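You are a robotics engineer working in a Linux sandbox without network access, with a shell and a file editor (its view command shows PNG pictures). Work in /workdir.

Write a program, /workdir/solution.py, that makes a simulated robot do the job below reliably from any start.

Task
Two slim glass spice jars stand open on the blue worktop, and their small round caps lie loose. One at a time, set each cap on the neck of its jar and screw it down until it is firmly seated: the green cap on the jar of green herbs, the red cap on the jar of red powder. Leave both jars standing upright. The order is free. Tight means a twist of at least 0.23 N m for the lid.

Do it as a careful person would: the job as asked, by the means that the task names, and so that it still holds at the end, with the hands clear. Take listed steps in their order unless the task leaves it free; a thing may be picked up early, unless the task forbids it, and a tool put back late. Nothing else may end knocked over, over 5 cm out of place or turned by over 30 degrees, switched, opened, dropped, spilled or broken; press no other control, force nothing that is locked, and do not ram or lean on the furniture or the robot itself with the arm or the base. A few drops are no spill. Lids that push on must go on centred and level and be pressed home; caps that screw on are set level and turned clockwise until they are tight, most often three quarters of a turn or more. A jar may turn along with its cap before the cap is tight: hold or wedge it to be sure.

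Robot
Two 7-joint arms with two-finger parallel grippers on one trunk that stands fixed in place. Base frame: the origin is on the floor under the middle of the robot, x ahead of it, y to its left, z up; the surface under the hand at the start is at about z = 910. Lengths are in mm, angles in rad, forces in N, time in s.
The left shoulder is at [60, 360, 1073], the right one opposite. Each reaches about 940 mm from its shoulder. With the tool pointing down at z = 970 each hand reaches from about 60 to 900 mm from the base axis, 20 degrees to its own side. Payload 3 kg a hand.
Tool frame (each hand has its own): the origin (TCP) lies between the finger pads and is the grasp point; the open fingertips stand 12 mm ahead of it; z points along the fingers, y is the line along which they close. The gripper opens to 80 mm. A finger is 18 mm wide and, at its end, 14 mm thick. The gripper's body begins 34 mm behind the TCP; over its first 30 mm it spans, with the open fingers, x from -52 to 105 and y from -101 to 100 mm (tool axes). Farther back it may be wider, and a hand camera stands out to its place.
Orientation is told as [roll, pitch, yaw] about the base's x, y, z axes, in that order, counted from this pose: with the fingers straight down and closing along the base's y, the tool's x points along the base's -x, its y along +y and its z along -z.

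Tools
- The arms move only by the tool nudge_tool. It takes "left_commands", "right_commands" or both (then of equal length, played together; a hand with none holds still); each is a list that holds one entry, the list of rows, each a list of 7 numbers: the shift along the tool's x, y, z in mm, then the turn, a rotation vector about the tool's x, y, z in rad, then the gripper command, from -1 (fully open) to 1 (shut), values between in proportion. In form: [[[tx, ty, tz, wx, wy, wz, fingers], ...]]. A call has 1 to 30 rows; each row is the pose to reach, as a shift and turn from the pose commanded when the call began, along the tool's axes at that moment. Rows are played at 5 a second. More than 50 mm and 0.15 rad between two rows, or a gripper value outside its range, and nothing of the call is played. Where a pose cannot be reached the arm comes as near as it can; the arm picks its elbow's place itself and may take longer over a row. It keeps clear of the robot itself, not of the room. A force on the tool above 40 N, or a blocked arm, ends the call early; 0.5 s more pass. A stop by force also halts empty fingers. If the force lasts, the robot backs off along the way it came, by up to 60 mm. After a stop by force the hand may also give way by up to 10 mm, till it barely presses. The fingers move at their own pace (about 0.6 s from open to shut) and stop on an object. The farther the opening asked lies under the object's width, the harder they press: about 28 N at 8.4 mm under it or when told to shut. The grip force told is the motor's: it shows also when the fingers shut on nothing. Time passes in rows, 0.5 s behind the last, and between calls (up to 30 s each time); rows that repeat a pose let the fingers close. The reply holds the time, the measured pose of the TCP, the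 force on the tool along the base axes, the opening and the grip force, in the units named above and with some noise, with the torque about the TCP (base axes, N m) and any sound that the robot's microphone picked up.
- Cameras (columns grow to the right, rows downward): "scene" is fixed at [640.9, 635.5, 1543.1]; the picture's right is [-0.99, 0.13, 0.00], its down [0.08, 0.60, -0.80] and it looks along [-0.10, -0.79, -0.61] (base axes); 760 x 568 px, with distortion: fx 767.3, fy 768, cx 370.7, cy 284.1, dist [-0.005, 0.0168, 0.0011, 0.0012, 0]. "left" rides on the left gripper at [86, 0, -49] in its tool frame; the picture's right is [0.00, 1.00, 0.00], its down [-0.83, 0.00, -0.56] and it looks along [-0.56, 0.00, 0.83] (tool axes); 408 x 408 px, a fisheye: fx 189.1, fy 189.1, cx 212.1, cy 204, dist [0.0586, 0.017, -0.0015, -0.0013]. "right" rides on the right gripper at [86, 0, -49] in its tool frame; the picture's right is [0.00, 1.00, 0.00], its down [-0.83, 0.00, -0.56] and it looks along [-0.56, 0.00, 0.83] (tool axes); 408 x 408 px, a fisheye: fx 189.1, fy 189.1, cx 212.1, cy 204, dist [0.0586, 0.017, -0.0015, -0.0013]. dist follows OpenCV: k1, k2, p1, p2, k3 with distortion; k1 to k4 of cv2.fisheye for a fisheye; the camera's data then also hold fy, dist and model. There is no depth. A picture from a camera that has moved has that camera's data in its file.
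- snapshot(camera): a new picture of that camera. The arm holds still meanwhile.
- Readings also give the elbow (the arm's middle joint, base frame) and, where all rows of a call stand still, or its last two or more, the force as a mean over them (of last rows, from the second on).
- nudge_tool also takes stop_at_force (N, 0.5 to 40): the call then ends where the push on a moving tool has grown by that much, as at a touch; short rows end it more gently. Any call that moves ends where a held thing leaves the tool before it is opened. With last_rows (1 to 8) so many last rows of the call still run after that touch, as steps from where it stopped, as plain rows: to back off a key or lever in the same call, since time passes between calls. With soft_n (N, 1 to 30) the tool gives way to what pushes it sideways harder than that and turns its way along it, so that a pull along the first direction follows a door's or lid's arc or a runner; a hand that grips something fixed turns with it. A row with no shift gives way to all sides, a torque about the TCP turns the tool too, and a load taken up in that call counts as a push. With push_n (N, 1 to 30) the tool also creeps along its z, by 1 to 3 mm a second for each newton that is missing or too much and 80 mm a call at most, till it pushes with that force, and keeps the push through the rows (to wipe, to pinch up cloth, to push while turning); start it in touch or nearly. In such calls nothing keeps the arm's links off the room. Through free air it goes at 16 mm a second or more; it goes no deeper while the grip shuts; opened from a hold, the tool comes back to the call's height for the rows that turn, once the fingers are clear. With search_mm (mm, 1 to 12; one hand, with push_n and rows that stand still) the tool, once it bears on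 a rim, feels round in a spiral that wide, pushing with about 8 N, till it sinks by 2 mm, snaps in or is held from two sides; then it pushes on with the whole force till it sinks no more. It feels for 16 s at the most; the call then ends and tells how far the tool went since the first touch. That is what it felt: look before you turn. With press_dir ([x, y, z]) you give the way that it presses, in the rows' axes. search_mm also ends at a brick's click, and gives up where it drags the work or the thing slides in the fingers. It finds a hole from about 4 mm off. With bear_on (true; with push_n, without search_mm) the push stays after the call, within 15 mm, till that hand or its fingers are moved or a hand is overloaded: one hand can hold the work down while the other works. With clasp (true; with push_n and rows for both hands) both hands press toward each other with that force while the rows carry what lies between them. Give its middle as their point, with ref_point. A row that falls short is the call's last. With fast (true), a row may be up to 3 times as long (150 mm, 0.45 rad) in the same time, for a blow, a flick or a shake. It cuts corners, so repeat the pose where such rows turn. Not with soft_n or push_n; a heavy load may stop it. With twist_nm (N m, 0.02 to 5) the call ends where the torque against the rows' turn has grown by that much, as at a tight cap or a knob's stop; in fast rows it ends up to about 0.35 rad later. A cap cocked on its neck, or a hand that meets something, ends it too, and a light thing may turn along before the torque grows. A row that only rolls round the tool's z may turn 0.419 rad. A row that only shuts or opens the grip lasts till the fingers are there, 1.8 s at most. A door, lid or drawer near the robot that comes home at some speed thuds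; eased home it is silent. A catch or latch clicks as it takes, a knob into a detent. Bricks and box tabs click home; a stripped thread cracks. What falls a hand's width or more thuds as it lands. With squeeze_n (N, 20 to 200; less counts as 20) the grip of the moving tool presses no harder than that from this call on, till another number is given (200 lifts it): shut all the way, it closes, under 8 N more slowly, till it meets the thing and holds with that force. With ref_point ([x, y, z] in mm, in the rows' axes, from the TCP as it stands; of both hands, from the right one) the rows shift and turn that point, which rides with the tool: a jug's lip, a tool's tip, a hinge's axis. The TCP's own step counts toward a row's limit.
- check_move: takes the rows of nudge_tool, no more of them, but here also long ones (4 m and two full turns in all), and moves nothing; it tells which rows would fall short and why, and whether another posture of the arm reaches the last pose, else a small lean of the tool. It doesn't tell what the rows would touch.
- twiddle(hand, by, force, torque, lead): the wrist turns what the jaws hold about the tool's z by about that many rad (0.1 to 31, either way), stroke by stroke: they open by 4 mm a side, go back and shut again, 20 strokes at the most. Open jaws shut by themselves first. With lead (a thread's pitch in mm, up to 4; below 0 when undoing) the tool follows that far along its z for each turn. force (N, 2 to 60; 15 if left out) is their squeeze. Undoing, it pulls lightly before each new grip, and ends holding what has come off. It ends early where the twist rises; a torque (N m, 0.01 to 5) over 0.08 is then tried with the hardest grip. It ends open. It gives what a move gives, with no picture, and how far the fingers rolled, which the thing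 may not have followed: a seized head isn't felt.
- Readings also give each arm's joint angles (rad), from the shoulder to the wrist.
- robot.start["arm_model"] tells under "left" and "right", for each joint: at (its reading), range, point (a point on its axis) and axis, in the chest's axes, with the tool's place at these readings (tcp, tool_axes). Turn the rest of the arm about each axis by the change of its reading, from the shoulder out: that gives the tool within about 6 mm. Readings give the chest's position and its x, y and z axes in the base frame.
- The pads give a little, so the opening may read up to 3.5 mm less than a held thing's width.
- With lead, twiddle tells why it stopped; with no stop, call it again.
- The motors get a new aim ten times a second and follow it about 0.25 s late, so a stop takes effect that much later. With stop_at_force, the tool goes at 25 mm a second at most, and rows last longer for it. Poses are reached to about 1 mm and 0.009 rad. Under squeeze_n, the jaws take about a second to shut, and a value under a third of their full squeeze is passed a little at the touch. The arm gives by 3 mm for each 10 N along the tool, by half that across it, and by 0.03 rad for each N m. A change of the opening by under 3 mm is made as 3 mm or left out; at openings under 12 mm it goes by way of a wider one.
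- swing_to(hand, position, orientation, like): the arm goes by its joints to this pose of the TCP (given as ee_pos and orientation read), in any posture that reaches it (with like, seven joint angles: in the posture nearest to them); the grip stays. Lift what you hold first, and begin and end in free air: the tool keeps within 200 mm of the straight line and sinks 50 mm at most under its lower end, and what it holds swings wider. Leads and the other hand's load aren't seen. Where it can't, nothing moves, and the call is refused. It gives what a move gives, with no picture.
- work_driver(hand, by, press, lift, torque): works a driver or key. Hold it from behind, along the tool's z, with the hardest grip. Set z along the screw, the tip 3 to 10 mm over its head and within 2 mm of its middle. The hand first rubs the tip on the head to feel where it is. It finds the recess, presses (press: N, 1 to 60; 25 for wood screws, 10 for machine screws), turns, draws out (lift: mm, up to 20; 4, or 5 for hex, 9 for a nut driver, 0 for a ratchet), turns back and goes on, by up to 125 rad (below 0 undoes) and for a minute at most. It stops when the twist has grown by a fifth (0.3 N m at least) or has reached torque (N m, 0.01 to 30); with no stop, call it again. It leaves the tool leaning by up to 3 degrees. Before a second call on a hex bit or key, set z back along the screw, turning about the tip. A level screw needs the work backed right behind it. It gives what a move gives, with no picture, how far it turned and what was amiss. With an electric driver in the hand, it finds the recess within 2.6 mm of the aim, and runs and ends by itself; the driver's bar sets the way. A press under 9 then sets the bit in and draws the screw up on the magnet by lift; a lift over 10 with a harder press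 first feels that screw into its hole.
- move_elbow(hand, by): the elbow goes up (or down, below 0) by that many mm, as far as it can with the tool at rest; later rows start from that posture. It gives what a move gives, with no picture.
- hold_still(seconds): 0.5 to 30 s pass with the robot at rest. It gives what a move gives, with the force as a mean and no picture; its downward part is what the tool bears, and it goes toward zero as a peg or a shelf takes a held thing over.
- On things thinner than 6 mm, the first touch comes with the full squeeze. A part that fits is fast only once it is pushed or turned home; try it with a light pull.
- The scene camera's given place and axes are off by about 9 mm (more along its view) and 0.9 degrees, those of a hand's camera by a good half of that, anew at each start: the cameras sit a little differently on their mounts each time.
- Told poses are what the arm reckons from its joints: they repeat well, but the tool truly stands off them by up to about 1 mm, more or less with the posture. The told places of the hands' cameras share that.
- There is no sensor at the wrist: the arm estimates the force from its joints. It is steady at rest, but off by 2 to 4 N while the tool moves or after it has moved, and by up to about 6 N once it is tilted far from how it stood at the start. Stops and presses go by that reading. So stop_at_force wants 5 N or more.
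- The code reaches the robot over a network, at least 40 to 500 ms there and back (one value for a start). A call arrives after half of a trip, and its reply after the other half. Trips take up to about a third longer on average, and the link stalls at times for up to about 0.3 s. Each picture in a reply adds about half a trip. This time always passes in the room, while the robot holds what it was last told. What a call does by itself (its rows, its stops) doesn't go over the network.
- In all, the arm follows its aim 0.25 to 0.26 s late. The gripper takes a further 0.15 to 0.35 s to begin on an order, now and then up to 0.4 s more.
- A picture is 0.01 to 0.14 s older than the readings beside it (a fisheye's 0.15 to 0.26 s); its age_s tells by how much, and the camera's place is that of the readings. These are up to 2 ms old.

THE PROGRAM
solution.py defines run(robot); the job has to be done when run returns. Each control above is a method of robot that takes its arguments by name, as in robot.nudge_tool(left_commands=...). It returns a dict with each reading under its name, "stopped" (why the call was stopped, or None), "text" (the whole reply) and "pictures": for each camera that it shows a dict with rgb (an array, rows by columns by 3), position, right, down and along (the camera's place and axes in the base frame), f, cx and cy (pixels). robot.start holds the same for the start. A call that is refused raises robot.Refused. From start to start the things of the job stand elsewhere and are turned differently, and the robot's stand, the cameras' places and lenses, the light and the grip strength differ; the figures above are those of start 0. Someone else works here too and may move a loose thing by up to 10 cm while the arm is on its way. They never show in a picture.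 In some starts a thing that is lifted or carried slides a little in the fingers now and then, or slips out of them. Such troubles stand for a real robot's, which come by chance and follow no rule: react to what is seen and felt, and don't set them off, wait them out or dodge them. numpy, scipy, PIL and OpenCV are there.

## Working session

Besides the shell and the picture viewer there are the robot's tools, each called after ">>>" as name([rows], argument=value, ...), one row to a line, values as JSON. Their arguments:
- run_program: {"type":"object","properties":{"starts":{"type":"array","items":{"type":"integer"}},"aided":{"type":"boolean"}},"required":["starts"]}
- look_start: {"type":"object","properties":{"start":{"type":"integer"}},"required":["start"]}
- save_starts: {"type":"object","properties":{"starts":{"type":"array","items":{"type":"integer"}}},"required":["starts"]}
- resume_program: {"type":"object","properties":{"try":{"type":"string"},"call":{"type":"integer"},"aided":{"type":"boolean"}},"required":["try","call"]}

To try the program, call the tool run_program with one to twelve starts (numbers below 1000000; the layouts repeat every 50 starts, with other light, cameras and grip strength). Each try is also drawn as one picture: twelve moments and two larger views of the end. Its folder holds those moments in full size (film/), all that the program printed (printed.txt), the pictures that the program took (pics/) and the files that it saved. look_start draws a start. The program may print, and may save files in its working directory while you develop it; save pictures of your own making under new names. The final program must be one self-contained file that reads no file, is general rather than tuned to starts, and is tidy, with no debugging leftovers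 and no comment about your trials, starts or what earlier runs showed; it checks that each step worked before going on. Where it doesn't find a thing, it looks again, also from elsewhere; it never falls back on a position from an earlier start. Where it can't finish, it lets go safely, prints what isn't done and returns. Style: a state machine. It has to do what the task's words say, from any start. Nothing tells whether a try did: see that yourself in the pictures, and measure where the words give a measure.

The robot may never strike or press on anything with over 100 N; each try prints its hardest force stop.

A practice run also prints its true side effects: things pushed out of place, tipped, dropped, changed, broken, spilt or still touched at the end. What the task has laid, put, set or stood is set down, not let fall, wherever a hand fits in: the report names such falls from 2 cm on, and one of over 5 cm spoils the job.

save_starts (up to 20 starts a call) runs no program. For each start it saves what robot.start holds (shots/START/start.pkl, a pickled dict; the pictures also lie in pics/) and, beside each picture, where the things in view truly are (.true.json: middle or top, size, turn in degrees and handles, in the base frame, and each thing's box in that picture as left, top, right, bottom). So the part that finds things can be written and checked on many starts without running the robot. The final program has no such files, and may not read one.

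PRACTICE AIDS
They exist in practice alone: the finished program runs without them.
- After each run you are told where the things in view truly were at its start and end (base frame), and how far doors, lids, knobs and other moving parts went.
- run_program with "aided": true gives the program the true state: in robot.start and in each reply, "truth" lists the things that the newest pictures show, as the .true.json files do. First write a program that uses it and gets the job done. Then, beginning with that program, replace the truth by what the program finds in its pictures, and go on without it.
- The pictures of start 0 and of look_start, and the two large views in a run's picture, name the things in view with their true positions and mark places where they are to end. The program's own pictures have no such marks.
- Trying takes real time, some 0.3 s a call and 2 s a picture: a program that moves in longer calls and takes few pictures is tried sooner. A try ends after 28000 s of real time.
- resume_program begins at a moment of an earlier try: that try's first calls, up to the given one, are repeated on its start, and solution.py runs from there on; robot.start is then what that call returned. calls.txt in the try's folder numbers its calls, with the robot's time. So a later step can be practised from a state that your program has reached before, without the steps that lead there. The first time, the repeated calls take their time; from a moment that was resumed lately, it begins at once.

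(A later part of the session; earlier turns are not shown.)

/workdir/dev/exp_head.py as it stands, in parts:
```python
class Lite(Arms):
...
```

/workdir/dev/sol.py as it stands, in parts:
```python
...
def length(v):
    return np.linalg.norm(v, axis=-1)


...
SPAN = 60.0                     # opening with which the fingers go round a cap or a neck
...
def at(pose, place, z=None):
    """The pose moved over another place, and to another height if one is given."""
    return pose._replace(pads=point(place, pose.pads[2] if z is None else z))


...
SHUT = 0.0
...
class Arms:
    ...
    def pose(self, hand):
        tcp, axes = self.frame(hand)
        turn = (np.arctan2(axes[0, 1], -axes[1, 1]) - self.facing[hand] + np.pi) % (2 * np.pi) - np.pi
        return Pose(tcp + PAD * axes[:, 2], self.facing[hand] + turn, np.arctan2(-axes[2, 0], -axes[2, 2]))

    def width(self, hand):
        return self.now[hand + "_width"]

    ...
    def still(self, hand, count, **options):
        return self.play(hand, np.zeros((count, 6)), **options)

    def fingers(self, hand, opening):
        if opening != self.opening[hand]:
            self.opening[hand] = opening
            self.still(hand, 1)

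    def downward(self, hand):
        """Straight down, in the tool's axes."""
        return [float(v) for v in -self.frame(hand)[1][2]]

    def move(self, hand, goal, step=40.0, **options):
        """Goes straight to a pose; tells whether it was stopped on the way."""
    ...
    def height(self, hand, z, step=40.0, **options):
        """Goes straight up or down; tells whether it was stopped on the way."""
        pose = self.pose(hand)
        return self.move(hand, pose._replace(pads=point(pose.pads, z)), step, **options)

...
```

```bash
cd /workdir; cat src/e_job.py; cat dev/mk.sh
```

```text
# -------------------------------------------------------------------- the job

# Where the hands look from: hand, place and facings in degrees. The later ones are for what is still missing.
STATIONS = [("left", (550.0, 70.0), (225, 135, 45)), ("right", (600.0, -220.0), (135, 225, 315)),
            ("right", (700.0, -400.0), (120, 210, 300)), ("left", (700.0, 200.0), (240, 150, 60)),
            ("right", (440.0, -330.0), (120, 210, 300)), ("left", (440.0, 180.0), (240, 150, 60))]
LOOK_Z = TABLE + 260.0
WIDTHS = {"cap": (35.5, 40.0), "neck": (29.5, 36.5), "body": (39.0, 45.0)}
HOVER = 5.0         # how far above the worktop a thing is shifted
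LEG = 30.0          # how far a jar is carried between two looks at it
PLAY = 1.0          # how far off the neck's middle a cap still goes on
AIMS = np.stack(np.meshgrid(*[np.linspace(-6.0, 6.0, 49)] * 2), -1)
TWIST = 0.5
ELBOW_OUT = [-0.2, 0.5, 0.5, 1.9, 1.5, 1.2, 0.7]     # a posture of the holder that leaves room for the other arm
MAX_TROUBLES, MAX_SHIFTS, MAX_TAPS, MAX_TURN = 20, 24, 25, 15.0


def named(thing):
    return f"the {thing.colour} {thing.kind}"


class Job:
    """The state machine: each state does one step, checks it and returns the next state."""

    def __init__(self, robot):
        self.arms = Arms(robot)
        self.scene = Scene(self.arms.mounts.values())
        self.views = [self.arms.view(hand, robot.start["pictures"][hand]) for hand in HANDS]
        self.open = list(COLOURS)
        self.step = None
        self.taken_at = None    # the pose in which the carried cap was gripped
        self.aim = None         # where the pads have to be for that cap to be over the neck
        self.shifts = 0

    def run(self):
        state, troubles = self.survey, 0
        while state and troubles < MAX_TROUBLES + 3:
            try:
                state = state()
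            except Trouble as trouble:
                print(f"{state.__name__}: {trouble}")
                troubles += 1
                state = self.recover if troubles < MAX_TROUBLES else self.leave
        print("Not screwed on: " + " and ".join(self.open) if self.open else "Both caps are on tight.")

    # What the states have in common

    @property
    def jar(self):
        return Thing("jar", self.step.colour)

    @property
    def holder(self):
        return self.step.holder

    @property
    def turner(self):
        return other(self.step.holder)

    def look(self, hand):
        """A new view, which must not show bare worktop where something stood."""
        view = self.arms.view(hand)
        for thing in self.scene.index:
            if view.bare(thing, self.scene[thing]):
                raise Trouble(f"{named(thing)} is no longer where it was")
        return view

    def confirm(self, hand, thing):
        """A new view, which must show the thing where it is believed to be."""
        view = self.look(hand)
        if view.fit(thing, self.scene[thing], 6.0) is None:
            self.arms.failed.append((hand, self.arms.pose(hand)))
            raise Trouble(f"{named(thing)} doesn't show where it should")
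        return view

    def pinpoint(self, hand, thing, grip):
        """Measures a thing's place from two sides with an upright hand, which ends over it."""
        above = at(grip, self.scene[thing], TRAVEL_Z)
        views = []
        for facing in (grip.facing + np.copysign(np.pi / 2, neutral(hand, above) - grip.facing), grip.facing):
            self.arms.travel(hand, above._replace(facing=facing))
            views.append(self.look(hand))
        if not self.scene.measure(views, [thing]):
            self.arms.failed.append((hand, grip))
            raise Trouble(f"{named(thing)} doesn't show where it should")

    def feel(self, hand, part):
        low, high = WIDTHS[part]
        if not low < self.arms.width(hand) < high:
            raise Trouble(f"the {hand} hand doesn't hold the {part}: its opening is {self.arms.width(hand):.1f}")

    def grip(self, hand, part):
        self.arms.fingers(hand, SHUT)
        self.feel(hand, part)

    def take(self, hand, thing, grip):
        """Comes down on a thing from above, looks at it once more and grips it."""
        place, z = self.scene[thing], grip.pads[2]
        top = TABLE + HEIGHT[thing.kind]
        self.arms.go(hand, at(grip, place, top + 25.0), 20.0, stop_at_force=8)
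        if thing.kind == "jar":
            self.confirm(hand, thing)
        else:
            self.look(hand)
        self.arms.go(hand, at(grip, place, z + 12.0), 5.0, stop_at_force=8)
        self.arms.go(hand, at(grip, place), 4.0, within=0.8, stop_at_force=8)
        self.grip(hand, part_of(thing, self.scene.capped))

    def set_down(self, hand, z):
        """Lowers what the hand holds till it stands on the worktop, and lets go."""
        self.arms.height(hand, z - 3.0, 1.5, stop_at_force=5)
        self.arms.fingers(hand, SPAN)

    def hang(self, hand, jar, lift):
        """Where a held jar's foot is seen, counted from the fingers."""
        pads = self.arms.pose(hand).pads[:2]
        found = self.arms.view(hand).fit(jar, pads, 6.0, lift)
        if found is None:
            raise Trouble(f"{named(jar)} doesn't hang straight in the fingers")
        return found.place - pads

    def carry(self, hand, thing, start, path):
        """Carries a thing just above the worktop; a jar is watched for sliding in the fingers."""
        hung = self.hang(hand, thing, 0.0) if thing.kind == "jar" else None
        self.arms.height(hand, start.pads[2] + HOVER, 2.5)
        for here, there in zip([start.pads[:2]] + path, path):
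            for place in np.linspace(here, there, int(length(there - here) / LEG) + 2)[1:]:
                self.arms.go(hand, at(start, place, start.pads[2] + HOVER), 8.0)
                self.feel(hand, part_of(thing, self.scene.capped))
                if hung is not None and length(self.hang(hand, thing, HOVER) - hung) > 3.5:
                    raise Trouble(f"{named(thing)} has slid in the fingers")

    def turn(self, angle, step):
        """Turns the cap clockwise under a light push: (angle turned, whether the twist stopped it)."""
        before, down = self.arms.pose(self.turner), np.array(self.arms.downward(self.turner))
        rows = [[0, 0, 0, *(a * down)] for a in np.linspace(0.0, angle, int(np.ceil(abs(angle) / step)) + 1)[1:]]
        self.arms.play(self.turner, rows, ref_point=[0.0, 0.0, PAD], push_n=6, press_dir=down.tolist(), twist_nm=TWIST)
        return before.facing - self.arms.pose(self.turner).facing, "torque" in (self.arms.now["stopped"] or "")

    def let_go_of_cap(self):
        """Takes the push off the cap before opening, which would else flick the jar."""
        self.arms.still(self.turner, 4, push_n=1, press_dir=self.arms.downward(self.turner))
        self.arms.fingers(self.turner, SPAN)

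    def let_go_of_jar(self, hand):
        pose = self.arms.pose(hand)
        self.arms.fingers(hand, 80.0)
        self.arms.move(hand, pose._replace(pads=pose.pads - STAND_OFF * heading(pose.facing)), 15.0)

    def clear_hands(self):
        """Puts a carried cap back, lets go of everything and takes both hands out of the way."""
        home, self.taken_at = self.taken_at, None
        if home is not None and self.arms.width(self.step.hand) > WIDTHS["cap"][0]:
            self.arms.height(self.step.hand, CARRY_Z, 10.0)
            self.arms.go(self.step.hand, at(home, home.pads, CARRY_Z), 25.0)
            self.arms.height(self.step.hand, home.pads[2] + 10.0, 10.0, stop_at_force=6)
            self.set_down(self.step.hand, home.pads[2])
        for hand in HANDS:
            pose = self.arms.pose(hand)
            if pose.lean < -1.0 and pose.pads[2] < TRAVEL_Z:
                if self.arms.opening[hand] == SHUT:
                    self.let_go_of_jar(hand)
                self.arms.height(hand, TRAVEL_Z + 10.0)
            elif self.arms.opening[hand] == SHUT:
                self.arms.fingers(hand, SPAN)
            self.arms.park(hand)

    # The states

    def survey(self):
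        """Finds everything anew, from more stations while something is missing."""
        views, self.views = self.views, []
        for number, (hand, place, facings) in enumerate(STATIONS):
            self.arms.park(other(hand))
            for facing in np.radians(facings):
                self.arms.travel(hand, Pose(point(place, LOOK_Z), facing, 0.0))
                views.append(self.arms.view(hand))
            if number:
                missing = self.scene.find(views, set(COLOURS) - set(self.open))
                if not missing:
                    return self.choose
        print("Not found: " + ", ".join(map(named, missing)))
        return self.leave

    def choose(self):
        """Picks the next step from where everything stands."""
        planner = Planner(self.scene, self.arms.failed)
        self.step = planner.next_step(self.open) if self.open else planner.way_back()
        if self.step is None and self.open:
            raise Trouble("no way found to get at the jars and caps")
        if self.step is None or self.shifts >= MAX_SHIFTS:
            return self.leave
        if isinstance(self.step, Shift):
            return self.shift
        return self.hold_jar if self.step.colour in self.scene.capped else self.fetch_cap

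    def shift(self):
        """Takes a jar or a cap to a better place, or a jar back."""
        thing, hand, grip, path = self.step
        self.shifts += 1
        self.arms.park(other(hand))
        self.arms.opening[hand] = SPAN
        above = at(grip, grip.pads, TRAVEL_Z)
        self.arms.travel(hand, above if in_reach(hand, above) else at(grip, grip.pads, TRAVEL_Z - 30.0))
        self.scene.measure([self.look(hand)], [thing])
        self.take(hand, thing, grip)
        start = self.arms.pose(hand)
        try:
            self.carry(hand, thing, start, path)
        finally:
            self.set_down(hand, start.pads[2])
        self.scene.put(thing, self.arms.pose(hand).pads)
        self.arms.height(hand, TRAVEL_Z)
        self.scene.measure([self.confirm(hand, thing)], [thing])
        return self.choose

    def fetch_cap(self):
        """Takes the cap and brings it over the neck."""
        colour, hand, grip = self.step[:3]
        cap = Thing("cap", colour)
        self.arms.park(other(hand))
        self.arms.opening[hand] = SPAN
        self.pinpoint(hand, self.jar, grip)
        self.pinpoint(hand, cap, grip)
        self.take(hand, cap, grip)
        self.taken_at = self.arms.pose(hand)
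        ahead = heading(grip.facing)[:2]
        self.aim = self.scene[self.jar] - ahead * ((self.scene.remove(cap) - self.taken_at.pads[:2]) @ ahead)
        self.arms.height(hand, CARRY_Z)
        self.feel(hand, "cap")
        self.arms.go(hand, at(grip, self.aim, CARRY_Z))
        self.feel(hand, "cap")
        self.confirm(hand, self.jar)
        return self.set_on

    def set_on(self):
        """Lowers the cap over the neck; where it lands on the rim, tries the likeliest place not yet tried."""
        colour, hand, grip = self.step[:3]
        aims = self.aim + AIMS
        chance = (1.0 + (length(AIMS) / 2.5) ** 2) ** -3
        on_rim = self.taken_at.pads[2] + RIM - TABLE
        z = on_rim + 8.0
        for _ in range(MAX_TAPS):
            best = np.unravel_index(cv2.GaussianBlur(chance, (0, 0), 2.5).argmax(), chance.shape)
            self.arms.go(hand, at(grip, aims[best], z), 5.0, within=0.4)
            touched = self.arms.height(hand, on_rim - 18.0, 2.0, stop_at_force=5)
            self.feel(hand, "cap")
            pads = self.arms.pose(hand).pads
            if not touched:
                raise Trouble("the cap meets no neck")
            if pads[2] < on_rim - 4.5:
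                self.taken_at = None
                self.arms.height(hand, pads[2] + 1.0)
                self.arms.fingers(hand, SPAN)
                self.scene.capped.add(colour)
                return self.hold_jar
            chance[length(aims - pads[:2]) < PLAY] *= 0.1
            z = pads[2] + 3.0
            self.arms.height(hand, z, 3.0)
        raise Trouble("the cap doesn't go over the neck")

    def hold_jar(self):
        """The holder grips the jar's body from the side."""
        place, bearing = self.scene[self.jar], self.step.bearing
        self.arms.park(self.turner)
        self.arms.park(self.holder)
        self.arms.opening[self.holder] = 80.0
        self.arms.swing(self.holder, holding(place, bearing, STAND_OFF, LOOK_Z), ELBOW_OUT)
        self.arms.go(self.holder, holding(place, bearing, STAND_OFF, TRAVEL_Z + 10.0))
        self.look(self.holder)
        self.arms.go(self.holder, holding(place, bearing, STAND_OFF), 10.0, stop_at_force=10)
        if not self.scene.shows_cap([self.confirm(self.holder, self.jar)], self.step.colour):
            raise Trouble(f"the cap doesn't show on {named(self.jar)}")
        self.arms.go(self.holder, holding(place, bearing), 8.0, within=0.8, stop_at_force=10)
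        self.grip(self.holder, "body")
        pads, ahead = self.arms.pose(self.holder).pads[:2], heading(bearing)[:2]
        self.scene.put(self.jar, pads + ahead * ((place - pads) @ ahead))
        return self.screw

    def screw(self):
        """Turns the cap stroke by stroke till the twist stops it twice in the same place."""
        start = Pose(point(self.scene[self.jar], TURN_Z), self.step.bearing + STROKE_START, TURN_LEAN)
        self.arms.opening[self.turner] = SPAN
        self.arms.travel(self.turner, at(start, start.pads, TRAVEL_Z))
        self.arms.go(self.turner, at(start, start.pads, TURN_Z + 25.0), 20.0, stop_at_force=8)
        self.arms.go(self.turner, at(start, start.pads, TURN_Z + 8.0), 5.0, stop_at_force=8)
        total = 0.0
        while total < MAX_TURN:
            self.arms.go(self.turner, at(start, start.pads, TURN_Z - min(0.57 * total, 3.0)), within=0.8)
            self.grip(self.turner, "cap")
            self.feel(self.holder, "body")
            angle, stopped = self.turn(STROKE, 0.1 if total < 2.5 else 0.05)
            if stopped:
                more, stopped = self.turn(0.3, 0.025)
                angle += more
            total += angle
            self.feel(self.turner, "cap")
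            self.let_go_of_cap()
            if stopped:
                print("total", round(total, 2), round(more, 2))
                return self.release
        raise Trouble("the cap doesn't get tight")

    def release(self):
        """Lets go of the jar and makes sure that it stands with its cap on."""
        self.arms.height(self.turner, TRAVEL_Z)
        self.arms.park(self.turner)
        self.let_go_of_jar(self.holder)
        if not self.scene.shows_cap([self.confirm(self.holder, self.jar)], self.step.colour):
            raise Trouble(f"the cap doesn't show on {named(self.jar)}")
        self.open.remove(self.step.colour)
        self.clear_hands()
        return self.choose

    def recover(self):
        self.clear_hands()
        return self.survey

    def leave(self):
        self.clear_hands()


def run(robot):
    Job(robot).run()
cd /workdir; cat src/a_head.py src/b_vision.py src/c_plan.py src/d_arms.py src/e_job.py > dev/sol.py
if [ "$1" = final ]; then cp dev/sol.py solution.py; else cat dev/sol.py dev/harness.py > solution.py; fi
python -c "import ast;ast.parse(open('/workdir/solution.py').read())"; wc -l solution.py
```

```bash
cd /workdir/dev; cat harness.py; echo ------; cat exp_head.py; echo -----; cat al.py; echo -----; cat lg.py; echo ----; cat prof.py; echo ---; cat e9.py; echo ---; cat sm.py; cat ed.py
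```

```text
# ---- development harness
import pickle, sys, traceback
class Spy:
    def __init__(s, r):
        s.r, s.start, s.Refused, s.log = r, r.start, r.Refused, [('start', {}, dict(r.start), [], {})]
        s.job = None
    def __getattr__(s, name):
        f = getattr(s.r, name)
        def call(**k):
            rep = f(**k)
            fr, st = sys._getframe(1), []
            while fr: st.append(fr.f_code.co_name); fr = fr.f_back
            j = s.job; extra = {}
            if j: extra = dict(places={tuple(t): j.scene[t].copy() for t in j.scene.index}, mounts=[m.error.copy() for m in j.scene.mounts], step=repr(j.step), open=list(j.open), opening=dict(j.arms.opening))
            s.log.append((name, k, dict(rep), st[:st.index('run')][::-1], extra))
            return rep
        return call
def run(robot):
    spy = Spy(robot)
    try:
        spy.job = Job(spy); spy.job.run()
    finally:
        for e in spy.log:
            if 'pictures' in e[2]: e[2]['pictures'] = {c: p for c, p in e[2]['pictures'].items() if c != 'scene'}
        pickle.dump(spy.log, open('log.pkl', 'wb'))
------

class Lite(Arms):
    def __init__(self, robot):
        self.robot, self.now = robot, robot.start
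        self.facing = dict.fromkeys(HANDS, np.pi)
        for h in HANDS: self.facing[h] = self.pose(h).facing
        self.opening = {h: (0.0 if self.now[h + "_grip_force"] > 5 else 60.0) for h in HANDS}
        self.failed = []
    def rel(self, hand, name="spice jar"):
        P = self.pose(hand); p = P.pads
        t = min([t for t in self.now["truth"] if t["name"] == name], key=lambda t: length(np.array(t["centre"][:2]) - p[:2]))
        d = np.array(t["centre"]) - p; h = heading(P.facing)
        return "%.0f,%.0f,%.0f/%d w%.1f%s" % (d @ h, d @ np.cross(UP, h), d[2], t["tilt"], self.width(hand), "!" if self.now["stopped"] else "")
-----
# pictures that raised alarms
from prof import *
import glob,os,re
def jartruth(L,i,p):
    for j in list(range(i,max(i-3,0),-1)):
        for t in L[j][2].get('truth') or []:
            if t['name']=='spice jar' and length(np.array(t['centre'][:2])-p)<25: return np.array(t['centre']),t['tilt']
    return None,None
def draw(v,thing,place,lift,txt,size=320):
    im=cv2.resize(v.rgb.astype(np.uint8)[:,:,::-1],None,fx=4,fy=4,interpolation=cv2.INTER_CUBIC)
    pts,nr=v.outline(thing.kind,point(place,lift))
    if len(pts):
        off,cl=v.edges(thing,pts,nr,5.)
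        for p,n,o,c in zip(pts,nr,off,cl):
            cv2.circle(im,tuple((v.pixels(p)*4+1.5).astype(int)),2,(0,255,255),-1)
            if c>.5: cv2.circle(im,tuple((v.pixels(p+o*n)*4+1.5).astype(int)),3,(255,0,255),-1)
    m=v.pixels(point(place,TABLE+45))*4
    im=cv2.resize(cv2.getRectSubPix(im,(560,560),(float(m[0]),float(m[1]))),(size,size),interpolation=cv2.INTER_AREA)
    for n,t in enumerate(txt): cv2.putText(im,t,(3,14+15*n),0,.45,(255,255,255),1)
    return im
def alarms(L):
    for i,e in enumerate(L):
        if e[3][:1]==['recover'] and L[i-1][3][0]!='recover':
            j=max(j for j in range(i) if L[j][0]=='snapshot')
            if all(L[q][3][1:2]==['set_down'] for q in range(j+1,i)): yield j
def case(L,j):
    st,ex=L[j][3],L[j][4]; v=mkview(L,j); c=re.search(r"colour='(\w+)'",ex['step'])[1]; jar=Thing('jar',c); lift=0.
    place=ex['places'].get(tuple(jar))
    if 'hang' in st: place=(v.tcp+PAD*v.axes[:,2])[:2]; lift=0. if 'grip' in L[j-1][3] else HOVER
    return v,jar,place,lift
def sheet(ims,n=6):
    while len(ims)%n: ims.append(ims[0]*0)
    cv2.imwrite('z.png',np.vstack([np.hstack(ims[i:i+n]) for i in range(0,len(ims),n)]))
if __name__=='__main__':
  ims=[]
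  for d in sorted(sum([glob.glob('/workdir/runs/%s*'%a) for a in sys.argv[1:]],[])):
    L=load(d)
    for j in alarms(L):
        v,jar,place,lift=case(L,j); tc,tilt=jartruth(L,j,place)
        ims.append(draw(v,jar,place,lift,[f"{os.path.basename(d)} {j} {'/'.join(L[j][3][:2])}",f"true {None if tc is None else (tc-[*place,960+lift]).round()} t{tilt}"]))
  sheet(ims[:30])
-----
import pickle,sys,numpy as np,cv2
np.set_printoptions(precision=1,suppress=True,linewidth=220)
def load(d):
    if not d.startswith('/'): d='/workdir/runs/'+d
    return pickle.load(open(d+'/log.pkl','rb'))
def truth(r): return [(t['name'][:3],t['centre'],t.get('tilt')) for t in r.get('truth') or [] if t['name'] in('lid','spice jar')]
if __name__=='__main__':
    L=load(sys.argv[1]); a=int(sys.argv[2]) if len(sys.argv)>2 else 0; b=int(sys.argv[3]) if len(sys.argv)>3 else 9999
    seen=[]; step=None; n=0; ims=[]
    for i,(name,k,r,st,ex) in enumerate(L):
        new=[t for t in truth(r) if not any(t[0]==s[0] and np.abs(np.array(t[1])-s[1]).max()<.5 and t[2]==s[2] for s in seen)]
        seen=[s for s in seen if not any(t[0]==s[0] and np.abs(np.array(t[1])-s[1]).max()<20 for t in new)]+new
        if not a<=i<b: continue
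        if ex.get('step')!=step: step=ex.get('step'); print('   STEP',(step or '').replace('array','').replace('np.float64','')[:200])
        h=k.get('camera') or k.get('hand') or ('left' if 'left_commands' in k else 'right')
        w='/'.join(s for s in st if s not in('play','move','still','view','call'))
        tr=' '.join(f'{t[0]}{[int(v) for v in t[1]]}{"/%d"%t[2] if t[2] else ""}' for t in new).replace(', ',',')
        if name=='snapshot':
            print(i,w,'PIC',h[0],tr); im=r['pictures'][h]['rgb'][:,:,::-1].copy(); cv2.putText(im,f'{i} {st[0]} {h}',(3,16),0,.55,(0,255,255),2); ims.append(im)
        elif name!='start':
            print(i,w,h[0],f"t{r['time']:.0f}",np.array(r[h+'_ee_pos']),'F',np.array(r[h+'_ft_force']).round(),'w',r[h+'_width'],(r['stopped'] or '')[:75].replace('stopped in ','').replace('the force on the tool changed by as much','touch'),tr,[l[:80] for l in r['text'].split('\n') if not l.startswith(('left','right','chest','time','stopped','stops so'))] or '')
        else: print(tr)
    ims=ims[:20]
    if ims:
        while len(ims)%5: ims.append(ims[0]*0)
        cv2.imwrite('/workdir/dev/z.png',np.vstack([np.hstack(ims[i:i+5]) for i in range(0,len(ims),5)]))
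----
from lg import *
from sol import *
def mkview(L,i):
    name,k,r,st,ex=L[i]; h=k['camera']
    j=i
    while h+'_ee_pos' not in L[j][2]: j-=1
    now=L[j][2]
    fr=lambda now:(np.array(now[h+'_ee_pos'],float),Rotation.from_euler("xyz", now[h+"_orientation"]).as_matrix() @ FINGERS_DOWN)
    m=Mount(L[0][2]['pictures'][h],fr(L[0][2])[1]); m.error=ex['mounts'][HANDS.index(h)].copy()
    return View(r['pictures'][h],m,*fr(now),now[h+'_width'])
if __name__=='__main__':
    L=load('012_start0'); ims=[]
    for i,c in ((46,[770,-229,4]),(111,[703,84,0]),(40,[765,32,0])):
        v=mkview(L,i); im=cv2.resize(v.rgb.astype(np.uint8)[:,:,::-1],None,fx=4,fy=4,interpolation=cv2.INTER_CUBIC)
        c=np.array(c,float); aw=unit(point(c-v.origin,0)); sd=np.cross(UP,aw); uv=[]
        for z in range(0,101,10):
            for s in (-1,1):
                p=v.pixels(c+(910+z)*UP+s*21.5*sd); q=tuple((p*4+1.5).astype(int)); uv.append(q); cv2.circle(im,q,2,(0,255,255),-1)
                if s>0: cv2.putText(im,str(z),(q[0]+8,q[1]),0,.45,(0,255,255))
        m=np.mean(uv,0).astype(int); ims.append(cv2.getRectSubPix(im,(560,760),(float(m[0]),float(m[1]))))
    cv2.imwrite('z.png',np.hstack(ims))
---

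def run(robot):
    A = Lite(robot); h = 'left'; A.opening[h] = SHUT
    p0 = A.pose(h); last = None
    def z():
        A.now['truth'] = robot.snapshot(camera=h)['truth']
        return [(t['centre'][2] - 960, t['tilt']) for t in A.now['truth'] if t['name'] == 'spice jar' and length(np.array(t['centre'][:2]) - A.pose(h).pads[:2]) < 25]
    A.height(h, p0.pads[2] + 8, 2.5); out = []
    for i in range(40):
        A.go(h, at(p0, p0.pads[:2] + (i % 2) * np.array([-15., 22.]), p0.pads[2] + 8), 8.0)
        q = z(); out.append('%d/%d' % q[0] if q else '?')
        if q and q[0][0] < 2:
            A.height(h, p0.pads[2], 1.5, stop_at_force=5); A.fingers(h, SPAN); A.height(h, p0.pads[2], 2.); A.fingers(h, SHUT); A.height(h, p0.pads[2] + 8, 2.5); out.append('R')
    print(' '.join(out), A.now['time'])
    A.height(h, p0.pads[2] - 3, 1.5, stop_at_force=5); A.fingers(h, SPAN)
---
# short summary of runs
from lg import *
import glob,os
for d in sorted(glob.glob('/workdir/runs/%s_start*'%sys.argv[1]),key=lambda s:int(s.split('start')[1])):
    L=load(d); taps=[]; prev=None; sh=0; fmax=0
    for name,k,r,st,ex in L[1:]:
        s=st[0] if st else None
        if s=='set_on' and prev!='set_on': taps.append(0)
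        if s=='set_on' and k.get('stop_at_force'): taps[-1]+=1
        if s=='shift' and prev!='shift': sh+=1
        prev=s
        for h in('left','right'):
            if h+'_ft_force' in r: fmax=max(fmax,np.linalg.norm(r[h+'_ft_force']))
    tilt=max([t['tilt'] for e in L for t in e[2].get('truth') or [] if t['name']=='spice jar'] or [-1])
    print(os.path.basename(d),'calls',len(L),'pics',sum(e[0]=='snapshot' for e in L),'taps',taps,'F%.0f'%fmax,'jartilt',tilt,'|',open(d+'/printed.txt').read().replace('\n',' | ')[:int(sys.argv[2]) if len(sys.argv)>2 else 0])
def sub(f,a,b,n=1):
    f='/workdir/src/'+f; s=open(f).read(); assert s.count(a)==n,(f,a,s.count(a)); open(f,'w').write(s.replace(a,b))
```

```bash
cd /workdir/dev; python lg.py 030_start10 132 152 | cut -c1-260; python lg.py 030_start19 126 142 | cut -c1-260; python lg.py 030_start22 120 136 | cut -c1-260; python lg.py 030_start15 68 86 | cut -c1-260
```

```text
   STEP Capping(colour='green', hand='right', grip=Pose(pads=([634.8162381 ,  19.32247833, 921.5       ]), facing=(4.1887902047863905), lean=0.0), holder='left', bearing=(4.71238898038469))
132 fetch_cap/pinpoint/look PIC r 
133 fetch_cap/take/go r t246 [635.1  19.7 956. ] F [-0.  0.  1.] w 60.0   
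134 fetch_cap/take/look PIC r 
135 fetch_cap/take/go r t248 [635.1  19.2 936.7] F [-1. -0.  0.] w 60.0   
136 fetch_cap/take/go r t249 [634.3  19.  925.3] F [-1.  0. -0.] w 60.0   
137 fetch_cap/take/grip/fingers r t251 [634.3  19.2 925.5] F [-1. -0. -0.] w 38.0   
138 fetch_cap/height r t252 [ 634.5   18.2 1043. ] F [-0. -2. -0.] w 38.0  lid[635,19,1037] 
139 fetch_cap/go r t254 [ 681.   -76.5 1043.9] F [-1. -0.  0.] w 38.0  lid[681,-75,1038] 
140 fetch_cap/confirm/look PIC r lid[682,-76,1038]
141 set_on/go r t256 [ 681.5  -80.4 1034. ] F [-1. -0.  1.] w 38.0  lid[682,-79,1028]/1 
142 set_on/go r t257 [ 682.4  -80.  1033.4] F [-2.  1.  1.] w 38.0  lid[683,-79,1027] 
143 set_on/height r t260 [ 682.5  -79.7 1013.8] F [-0.  0.  2.] w 38.0 row 12 (right hand): touch as spi[683,-79,960] lid[683,-79,1008] 
144 set_on/height r t261 [ 682.5  -79.8 1014.1] F [-0.  0.  0.] w 38.0   
145 set_on/fingers r t262 [ 682.5  -79.9 1014.4] F [-0. -0.  1.] w 60.0  spi[693,-85,960]/1 lid[692,-84,1008]/1 
146 hold_jar/park/travel/height r t263 [ 682.2  -80.6 1063.8] F [-0.  0. -2.] w 60.0  spi[693,-85,960] lid[693,-85,1007] 
147 hold_jar/park/travel/go r t267 [ 330.1 -429.5 1203.9] F [ 0.  1. -2.] w 60.0   
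148 hold_jar/swing l t270 [ 681.4  -19.9 1170.1] F [-3.  4.  1.] w 80.0   
149 hold_jar/go l t271 [ 682.3  -19.4 1100.9] F [-2.  3.  1.] w 80.0   
150 hold_jar/look PIC l 
151 hold_jar/go l t277 [682.2 -19.6 966.4] F [-3.  4.  1.] w 80.0   
   STEP Capping(colour='red', hand='right', grip=Pose(pads=([ 442.81744677, -179.42968186,  921.5       ]), facing=(3.141592653589793), lean=0.0), holder='left', bearing=(4.974188368183839))
126 fetch_cap/take/go r t238 [ 442.1 -180.   936.6] F [ 0. -0.  2.] w 60.0   
127 fetch_cap/take/go r t239 [ 441.9 -180.   925.4] F [ 1. -2.  1.] w 60.0   
128 fetch_cap/take/grip/fingers r t241 [ 441.9 -180.   925.5] F [ 2. -2.  2.] w 38.4   
129 fetch_cap/height r t242 [ 442.1 -179.5 1043.1] F [-1. -1.  2.] w 38.4  lid[442,-180,1037] 
130 fetch_cap/go r t244 [ 621.6 -291.2 1043.5] F [0. 1. 1.] w 38.4  lid[622,-291,1037] 
131 fetch_cap/confirm/look PIC r 
132 set_on/go r t246 [ 620.1 -289.3 1033.6] F [ 1. -1.  0.] w 38.4  lid[620,-290,1027] 
133 set_on/go r t247 [ 620.2 -290.2 1033.6] F [ 1. -1.  0.] w 38.4  lid[620,-291,1027] 
134 set_on/height r t250 [ 620.3 -290.5 1014.3] F [ 1. -2.  1.] w 38.4 row 12 (right hand): touch as spi[620,-290,960] lid[620,-291,1008] 
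135 set_on/height r t251 [ 620.3 -290.5 1014.7] F [ 1. -2. -1.] w 38.4   
136 set_on/fingers r t252 [ 620.5 -290.4 1014.9] F [ 0. -2.  0.] w 60.4  spi[620,-302,960]/1 lid[620,-301,1008]/1 
137 hold_jar/park/travel/height r t253 [ 620.  -290.6 1063.8] F [ 1. -2.  2.] w 60.4  spi[620,-303,960] lid[620,-303,1007] 
138 hold_jar/park/travel/go r t255 [ 330.1 -430.8 1203.2] F [-1. -2.  1.] w 60.4   
139 hold_jar/swing l t259 [ 605.5 -233.1 1170.4] F [1. 2. 4.] w 80.0   
140 hold_jar/go l t260 [ 605.  -232.2 1100.6] F [0. 0. 4.] w 80.0   
141 hold_jar/look PIC l 
   STEP Capping(colour='red', hand='right', grip=Pose(pads=([ 519.21696751, -108.73143985,  921.5       ]), facing=(3.9269908169872414), lean=0.0), holder='right', bearing=(1.5707963267948966))
120 fetch_cap/take/go r t257 [ 519.  -108.3  925.7] F [ 1. -1.  0.] w 60.3   
121 fetch_cap/take/go r t258 [ 519.2 -109.8  924.4] F [ 0. -1. -0.] w 60.3   
122 fetch_cap/take/grip/fingers r t261 [ 519.2 -109.7  924.5] F [ 0. -1. -0.] w 38.5   
123 fetch_cap/height r t262 [ 519.3 -109.4 1043.5] F [ 1. -1. -0.] w 38.5  lid[520,-109,1038] 
124 fetch_cap/go r t264 [ 531.1 -230.8 1043.4] F [1. 0. 1.] w 38.5  lid[532,-231,1038] 
125 fetch_cap/confirm/look PIC r 
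126 set_on/go r t266 [ 530.7 -231.1 1033. ] F [ 1. -0.  0.] w 38.1  lid[531,-231,1026] 
127 set_on/go r t267 [ 530.5 -231.4 1031.9] F [ 1. -1. -0.] w 38.1  lid[531,-231,1025] 
128 set_on/height r t270 [ 530.1 -231.9 1013.8] F [0. 0. 0.] w 38.1 row 12 (right hand): touch as lid[531,-231,1008] 
129 set_on/height r t271 [ 530.  -232.  1014.3] F [ 0.  0. -1.] w 38.1   
130 set_on/fingers r t273 [ 530.2 -231.9 1015. ] F [0. 0. 1.] w 59.9  spi[538,-239,960] lid[538,-239,1008] 
131 hold_jar/park/travel/height r t275 [ 530.5 -232.1 1063.8] F [ 1. -0.  0.] w 59.9  spi[539,-240,960] lid[539,-240,1007] 
132 hold_jar/park/travel/go r t277 [ 330.1 -430.3 1204.3] F [ 0. -1.  0.] w 59.9   
133 hold_jar/swing r t280 [ 531.4 -290.5 1170. ] F [ 1. -2.  2.] w 59.9   
134 hold_jar/go r t281 [ 530.6 -289.9 1100.8] F [ 0. -1.  2.] w 79.9   
135 hold_jar/look PIC r 
   STEP Capping(colour='red', hand='right', grip=Pose(pads=([ 616.26364653, -118.74543326,  921.5       ]), facing=(3.141592653589793), lean=0.0), holder='left', bearing=(4.974188368183839))
68 fetch_cap/take/go r t123 [ 616.3 -118.9  937.1] F [ 0. -0.  3.] w 60.5   
69 fetch_cap/take/go r t124 [ 614.8 -118.3  924.5] F [ 1. -0.  2.] w 60.5   
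70 fetch_cap/take/go r t125 [ 616.7 -118.4  925.1] F [0. 0. 1.] w 60.5   
71 fetch_cap/take/grip/fingers r t127 [ 616.4 -118.4  925.1] F [0. 0. 1.] w 38.2   
72 fetch_cap/height r t128 [ 616.5 -118.7 1043.6] F [-0. -1. -2.] w 38.2  lid[617,-119,1038] 
73 fetch_cap/go r t130 [ 681.4 -229.7 1044.4] F [-0.  1.  0.] w 38.2  lid[682,-230,1038] 
74 fetch_cap/confirm/look PIC r 
75 set_on/go r t131 [ 682.4 -228.6 1033. ] F [-0.  0.  2.] w 38.2  lid[682,-229,1027]/1 
76 set_on/go r t132 [ 681.  -229.4 1032.5] F [-0.  0.  0.] w 38.2  lid[681,-229,1027] 
77 set_on/height r t135 [ 680.7 -229.6 1013.4] F [-0. -0.  2.] w 38.2 row 12 (right hand): touch as spi[681,-230,960] lid[681,-230,1007] 
78 set_on/height r t136 [ 680.6 -229.6 1013.7] F [-0.  0.  1.] w 38.2  lid[681,-230,1008] 
79 set_on/fingers r t137 [ 680.9 -229.8 1014.1] F [-0.  0.  2.] w 60.0  spi[681,-237,960] lid[681,-237,1007] 
80 hold_jar/park/travel/height r t138 [ 680.5 -228.6 1063.4] F [ 0.  0. -1.] w 60.0   
81 hold_jar/park/travel/go r t141 [ 330.5 -430.8 1202.8] F [2. 1. 0.] w 60.0   
82 hold_jar/swing l t144 [ 666.  -172.3 1170.8] F [ 0. -3. -1.] w 60.0   
83 hold_jar/go l t145 [ 664.9 -171.4 1100.2] F [ 1. -3. -1.] w 79.9   
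84 hold_jar/look PIC l 
85 hold_jar/go l t151 [ 665.7 -171.5  966.3] F [ 2. -2. -0.] w 79.9   
```

```bash
cd /workdir/dev; cat > e10.py <<'EOF'

def run(robot):
    A = Lite(robot); h = 'right'; A.opening[h] = SHUT
    def st(tag):
        tr = robot.snapshot(camera=h)['truth']; p = A.pose(h).pads
        print(tag, np.round(p, 1), A.width(h), A.now[h + '_ft_force'], A.now[h + '_torque'], [(t['name'][:3], t['centre'], t['tilt']) for t in tr if t['name'] in ('lid', 'spice jar') and length(np.array(t['centre'][:2]) - p[:2]) < 35])
    st('start')
    for w in (42., 46., 52., 60.):
        A.fingers(h, w); st('open')
EOF
cat sol.py exp_head.py e10.py > ../solution.py; sed -n 140,147p ../runs/030_start10/calls.txt | cut -c1-200
```

```text
140 254.1 s snapshot
141 255.5 s nudge_tool
142 257.1 s nudge_tool
143 260.1 s nudge_tool
144 260.9 s nudge_tool
145 262.1 s nudge_tool
146 263.1 s nudge_tool
147 266.9 s nudge_tool
```

>>> resume_program(try="030_start10", call=144, aided=true)

```text
start 10: the program ran to its end; ended at 266 s after 9 calls; force stops 0; side effects: none; picture: runs/031_start10/film.png
truly, at the start (base frame, mm): spice jar middle [761.0, -133.0, 960.0], turned 35.0 degrees; spice jar middle [760.0, -237.0, 960.0], turned 90.0 degrees; lid middle [635.0, 20.0, 919.0], turned -90.0 degrees; lid middle [635.0, -180.0, 919.0], turned -90.0 degrees; cooker-side drawer middle [655.0, 80.0, 771.0], slid to 0.0 (shut 0.0, open 380.0); batter bowl middle [427.0, -710.0, 978.0], turned -66.0 degrees; cooker oven dial middle [498.0, 342.0, 857.0], turned to 0.0 degrees (shut 0.0, open 260.0); corner drawer middle [655.0, -285.0, 770.0], slid to 0.0 (shut 0.0, open 380.0)
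truly, at the end (base frame, mm): spice jar middle [688.0, -82.0, 960.0], turned 36.0 degrees; spice jar middle [620.0, -290.0, 960.0], turned 89.0 degrees; lid middle [688.0, -82.0, 1007.0], turned -90.0 degrees; lid middle [620.0, -290.0, 1005.0], turned 1.0 degrees; cooker-side drawer middle [655.0, 80.0, 771.0], slid to 0.0 (shut 0.0, open 380.0); cooker front right knob middle [498.0, 473.0, 857.0], turned to 180.0 degrees (shut 180.0, open 0.0); cooker oven dial middle [498.0, 342.0, 857.0], turned to 0.0 degrees (shut 0.0, open 260.0); cooker back right knob middle [498.0, 604.0, 857.0], turned to 180.0 degrees (shut 180.0, open 0.0)
truly, parts that move: cooker-side drawer slides from 0 (shut) to 380 (open) mm: 0 at the start, 0 to 0 on the way, 0 at the end; cooker oven dial turns from 0 (shut) to 260 (open) degrees: 0 at the start, 0 to 0 on the way, 0 at the end; corner drawer slides from 0 (shut) to 380 (open) mm: 0 at the start, 0 to 0 on the way, 0 at the end; cooker front right knob turns from 180 (shut) to 0 (open) degrees: 180 at the start, 180 to 180 on the way, 180 at the end; cooker back right knob turns from 180 (shut) to 0 (open) degrees: 180 at the start, 180 to 180 on the way, 180 at the end
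start [ 682.4  -79.8 1010.7] 38.0 [-0.2, 0.3, 0.0] [-0.18, 0.02, 0.01] [('spi', [683.0, -79.0, 960.0], 0), ('lid', [683.0, -79.0, 1008.0], 0)]
open [ 682.6  -79.7 1011.4] 42.0 [-0.4, 0.1, 0.6] [-0.14, -0.01, -0.03] [('spi', [686.0, -81.0, 961.0], 3), ('lid', [684.0, -80.0, 1008.0], 3)]
open [ 682.6  -79.7 1011.4] 46.0 [-0.4, 0.1, 0.7] [-0.14, -0.01, -0.03] [('spi', [687.0, -82.0, 960.0], 1), ('lid', [686.0, -81.0, 1008.0], 1)]
open [ 682.6  -79.7 1011.4] 52.0 [-0.5, 0.2, 0.5] [-0.13, -0.01, -0.03] [('spi', [688.0, -82.0, 960.0], 0), ('lid', [688.0, -82.0, 1007.0], 0)]
open [ 682.6  -79.7 1011.4] 60.0 [-0.5, 0.2, 0.4] [-0.14, -0.01, -0.03] [('spi', [688.0, -82.0, 960.0], 0), ('lid', [688.0, -82.0, 1007.0], 0)]
```

```bash
cd /workdir/dev; cat > e10.py <<'EOF'

def run(robot):
    A = Lite(robot); h = 'right'; A.opening[h] = SHUT
    P0 = A.pose(h)
    def tr():
        T = robot.snapshot(camera=h)['truth']; p = A.pose(h).pads
        d = {t['name'][:3]: (np.array(t['centre']), t['tilt']) for t in T if t['name'] in ('lid', 'spice jar') and length(np.array(t['centre'][:2]) - p[:2]) < 35}
        return d
    d0 = tr(); off = P0.pads[:2] - d0['spi'][0][:2]
    for dz in (1, 2, 4, 8):
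        A.height(h, P0.pads[2] + dz, 2.); d = tr(); print(dz, round(A.pose(h).pads[2] - P0.pads[2], 1), d['spi'][0][2], d['lid'][0][2], end=' | ')
    print()
    res = {}
    for n in range(36):
        m = 'ABCD'[n % 4]
        A.height(h, P0.pads[2] - 8, 2., stop_at_force=5)
        z = A.pose(h).pads[2]
        if m == 'A': A.height(h, z + 1.)
        if m == 'C': A.still(h, 4, push_n=1, press_dir=A.downward(h))
        if m == 'D': A.height(h, z + 3.)
        a = tr(); A.fingers(h, SPAN); b = tr()
        res.setdefault(m, []).append('%.0f(%d,%d)' % (length((a['spi'][0] - b['spi'][0])[:2]), a['lid'][0][2] - 1000, b['lid'][0][2] - 1000))
        if b['spi'][1] > 10: break
        for _ in range(2): A.move(h, at(P0, b['spi'][0][:2] + off), 5.)
        A.fingers(h, SHUT); A.height(h, P0.pads[2] + 6, 2.)
    for m in res: print(m, ' '.join(res[m]))
EOF
cat sol.py exp_head.py e10.py > ../solution.py
```

```text
(no output)
```

>>> resume_program(try="030_start10", call=143, aided=true)

```text
start 10: the program ran to its end; ended at 586 s after 324 calls; force stops 0; side effects: spice/cap is still touched; picture: runs/032_start10/film.png
truly, at the start (base frame, mm): spice jar middle [761.0, -133.0, 960.0], turned 35.0 degrees; spice jar middle [760.0, -237.0, 960.0], turned 90.0 degrees; lid middle [635.0, 20.0, 919.0], turned -90.0 degrees; lid middle [635.0, -180.0, 919.0], turned -90.0 degrees; cooker-side drawer middle [655.0, 80.0, 771.0], slid to 0.0 (shut 0.0, open 380.0); batter bowl middle [427.0, -710.0, 978.0], turned -66.0 degrees; cooker oven dial middle [498.0, 342.0, 857.0], turned to 0.0 degrees (shut 0.0, open 260.0); corner drawer middle [655.0, -285.0, 770.0], slid to 0.0 (shut 0.0, open 380.0)
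truly, at the end (base frame, mm): spice jar middle [740.0, -114.0, 966.0], turned 32.0 degrees; spice jar middle [620.0, -290.0, 960.0], turned 89.0 degrees; lid middle [739.0, -113.0, 1014.0], turned -94.0 degrees; lid middle [620.0, -290.0, 1005.0], turned 1.0 degrees; cooker-side drawer middle [655.0, 80.0, 771.0], slid to 0.0 (shut 0.0, open 380.0); cooker front right knob middle [498.0, 473.0, 857.0], turned to 180.0 degrees (shut 180.0, open 0.0); cooker oven dial middle [498.0, 342.0, 857.0], turned to 0.0 degrees (shut 0.0, open 260.0); cooker back right knob middle [498.0, 604.0, 857.0], turned to 180.0 degrees (shut 180.0, open 0.0)
truly, parts that move: cooker-side drawer slides from 0 (shut) to 380 (open) mm: 0 at the start, 0 to 0 on the way, 0 at the end; cooker oven dial turns from 0 (shut) to 260 (open) degrees: 0 at the start, 0 to 0 on the way, 0 at the end; corner drawer slides from 0 (shut) to 380 (open) mm: 0 at the start, 0 to 0 on the way, 0 at the end; cooker front right knob turns from 180 (shut) to 0 (open) degrees: 180 at the start, 180 to 180 on the way, 180 at the end; cooker back right knob turns from 180 (shut) to 0 (open) degrees: 180 at the start, 180 to 180 on the way, 180 at the end
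1 0.3 960.0 1008.0 | 2 2.2 962.0 1010.0 | 4 3.6 964.0 1011.0 | 8 8.6 969.0 1016.0 | 
A 10(8,7) 1(8,7) 10(8,8) 0(8,7) 12(8,8) 0(8,7) 1(8,7) 1(8,7) 1(8,7)
B 0(8,7) 1(8,7) 0(8,7) 0(7,7) 0(8,7) 0(8,7) 11(8,7) 12(8,8) 8(8,7)
C 0(8,7) 10(8,7) 0(8,7) 6(8,7) 11(8,7) 1(8,7) 1(8,7) 0(8,7) 4(8,7)
D 2(10,7) 12(10,8) 1(10,7) 1(10,7) 12(10,8) 4(10,7) 1(10,7) 0(10,7) 14(10,8)
```

```bash
cd /workdir/dev; cat > e10.py <<'EOF'

def run(robot):
    A = Lite(robot); h = 'right'; A.opening[h] = SHUT
    P0 = A.pose(h)
    def tr():
        T = robot.snapshot(camera=h)['truth']; p = A.pose(h).pads
        d = {t['name'][:3]: (np.array(t['centre']), t['tilt']) for t in T if t['name'] in ('lid', 'spice jar') and length(np.array(t['centre'][:2]) - p[:2]) < 35}
        return d
    d0 = tr(); off = P0.pads[:2] - d0['spi'][0][:2]
    res = {}; M = 'EFGHI'; dz = 0
    for n in range(50):
        m = M[n % 5]
        A.move(h, at(P0, P0.pads, P0.pads[2] + dz + 4), 8.)
        A.height(h, P0.pads[2] + dz - 8, 2., stop_at_force=5)
        w = A.width(h); ws = []
        for o in {'E': (w, w + 3.5), 'F': (w + 1.3,), 'G': (w + 4,)}.get(m, ()):
            A.fingers(h, o); ws.append(A.width(h))
        if n < 3: print(m, w, ws, A.now[h + '_grip_force'])
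        A.fingers(h, SPAN); b = tr()
        res.setdefault(m, []).append('%.0f' % (length((d0['spi'][0] - b['spi'][0])[:2])))
        if b['spi'][1] > 10: print('tipped'); break
        dz = {'H': 4.0, 'I': -2.5}.get(M[(n + 1) % 5], 0)
        A.move(h, at(P0, b['spi'][0][:2] + off, P0.pads[2] + dz), 5.)
        A.fingers(h, SHUT); A.height(h, P0.pads[2] + dz + 4, 2.)
    for m in res: print(m, ' '.join(res[m]))
EOF
cat sol.py exp_head.py e10.py > ../solution.py
```

```text
(no output)
```

>>> resume_program(try="030_start10", call=143, aided=true)

```text
start 10: the program ran to its end; ended at 700 s after 391 calls; force stops 0; side effects: spice/cap is still touched; picture: runs/033_start10/film.png
truly, at the start (base frame, mm): spice jar middle [761.0, -133.0, 960.0], turned 35.0 degrees; spice jar middle [760.0, -237.0, 960.0], turned 90.0 degrees; lid middle [635.0, 20.0, 919.0], turned -90.0 degrees; lid middle [635.0, -180.0, 919.0], turned -90.0 degrees; cooker-side drawer middle [655.0, 80.0, 771.0], slid to 0.0 (shut 0.0, open 380.0); batter bowl middle [427.0, -710.0, 978.0], turned -66.0 degrees; cooker oven dial middle [498.0, 342.0, 857.0], turned to 0.0 degrees (shut 0.0, open 260.0); corner drawer middle [655.0, -285.0, 770.0], slid to 0.0 (shut 0.0, open 380.0)
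truly, at the end (base frame, mm): spice jar middle [683.0, -79.0, 964.0], turned 32.0 degrees; spice jar middle [620.0, -290.0, 960.0], turned 89.0 degrees; lid middle [683.0, -79.0, 1011.0], turned -95.0 degrees; lid middle [620.0, -290.0, 1005.0], turned 1.0 degrees; cooker-side drawer middle [655.0, 80.0, 771.0], slid to 0.0 (shut 0.0, open 380.0); corner drawer middle [655.0, -285.0, 770.0], slid to 0.0 (shut 0.0, open 380.0); cooker front right knob middle [498.0, 473.0, 857.0], turned to 180.0 degrees (shut 180.0, open 0.0); cooker oven dial middle [498.0, 342.0, 857.0], turned to 0.0 degrees (shut 0.0, open 260.0); cooker back right knob middle [498.0, 604.0, 857.0], turned to 180.0 degrees (shut 180.0, open 0.0)
truly, parts that move: cooker-side drawer slides from 0 (shut) to 380 (open) mm: 0 at the start, 0 to 0 on the way, 0 at the end; cooker oven dial turns from 0 (shut) to 260 (open) degrees: 0 at the start, 0 to 0 on the way, 0 at the end; corner drawer slides from 0 (shut) to 380 (open) mm: 0 at the start, 0 to 0 on the way, 0 at the end; cooker front right knob turns from 180 (shut) to 0 (open) degrees: 180 at the start, 180 to 180 on the way, 180 at the end; cooker back right knob turns from 180 (shut) to 0 (open) degrees: 180 at the start, 180 to 180 on the way, 180 at the end
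E 38.0 [38.5, 41.5] 0.2
F 38.0 [39.0] 0.1
G 38.0 [42.0] 0.4
E 4 0 3 3 1 0 6 1 6 4
F 1 6 2 0 6 6 1 1 1 1
G 3 0 1 2 1 6 1 2 7 4
H 1 1 1 1 1 1 2 0 0 1
I 1 1 1 0 1 2 0 1 1 0
```

```bash
cd /workdir/dev; cat > e10.py <<'EOF'

def run(robot):
    A = Lite(robot); h = 'right'; A.opening[h] = SHUT
    P0 = A.pose(h)
    def tr():
        T = robot.snapshot(camera=h)['truth']; p = A.pose(h).pads
        d = {t['name'][:3]: (np.array(t['centre']), t['tilt']) for t in T if t['name'] in ('lid', 'spice jar') and length(np.array(t['centre'][:2]) - p[:2]) < 35}
        return d
    d0 = tr(); off = P0.pads[:2] - d0['spi'][0][:2]
    res = []; M = [0, -1.5, 1.5, 3, 4.5, -.7]; dz = 0; rel = P0.pads[2] - 1007.6
    for n in range(60):
        A.move(h, at(P0, P0.pads, P0.pads[2] + dz + 2), 8.)
        A.height(h, P0.pads[2] + dz - 6, 2., stop_at_force=5)
        A.fingers(h, SPAN); b = tr()
        res.append((round(rel, 1), int(length((d0['spi'][0] - b['spi'][0])[:2]))))
        if b['spi'][1] > 10: print('tipped'); break
        dz = M[(n + 1) % 6]
        A.move(h, at(P0, b['spi'][0][:2] + off, P0.pads[2] + dz), 5.)
        A.fingers(h, SHUT); rel = A.pose(h).pads[2] - 1007.3; A.height(h, P0.pads[2] + dz + 3, 2.)
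    print(' '.join('%.1f:%d' % r for r in sorted(res)))
EOF
cat sol.py exp_head.py e10.py > ../solution.py
```

```text
(no output)
```

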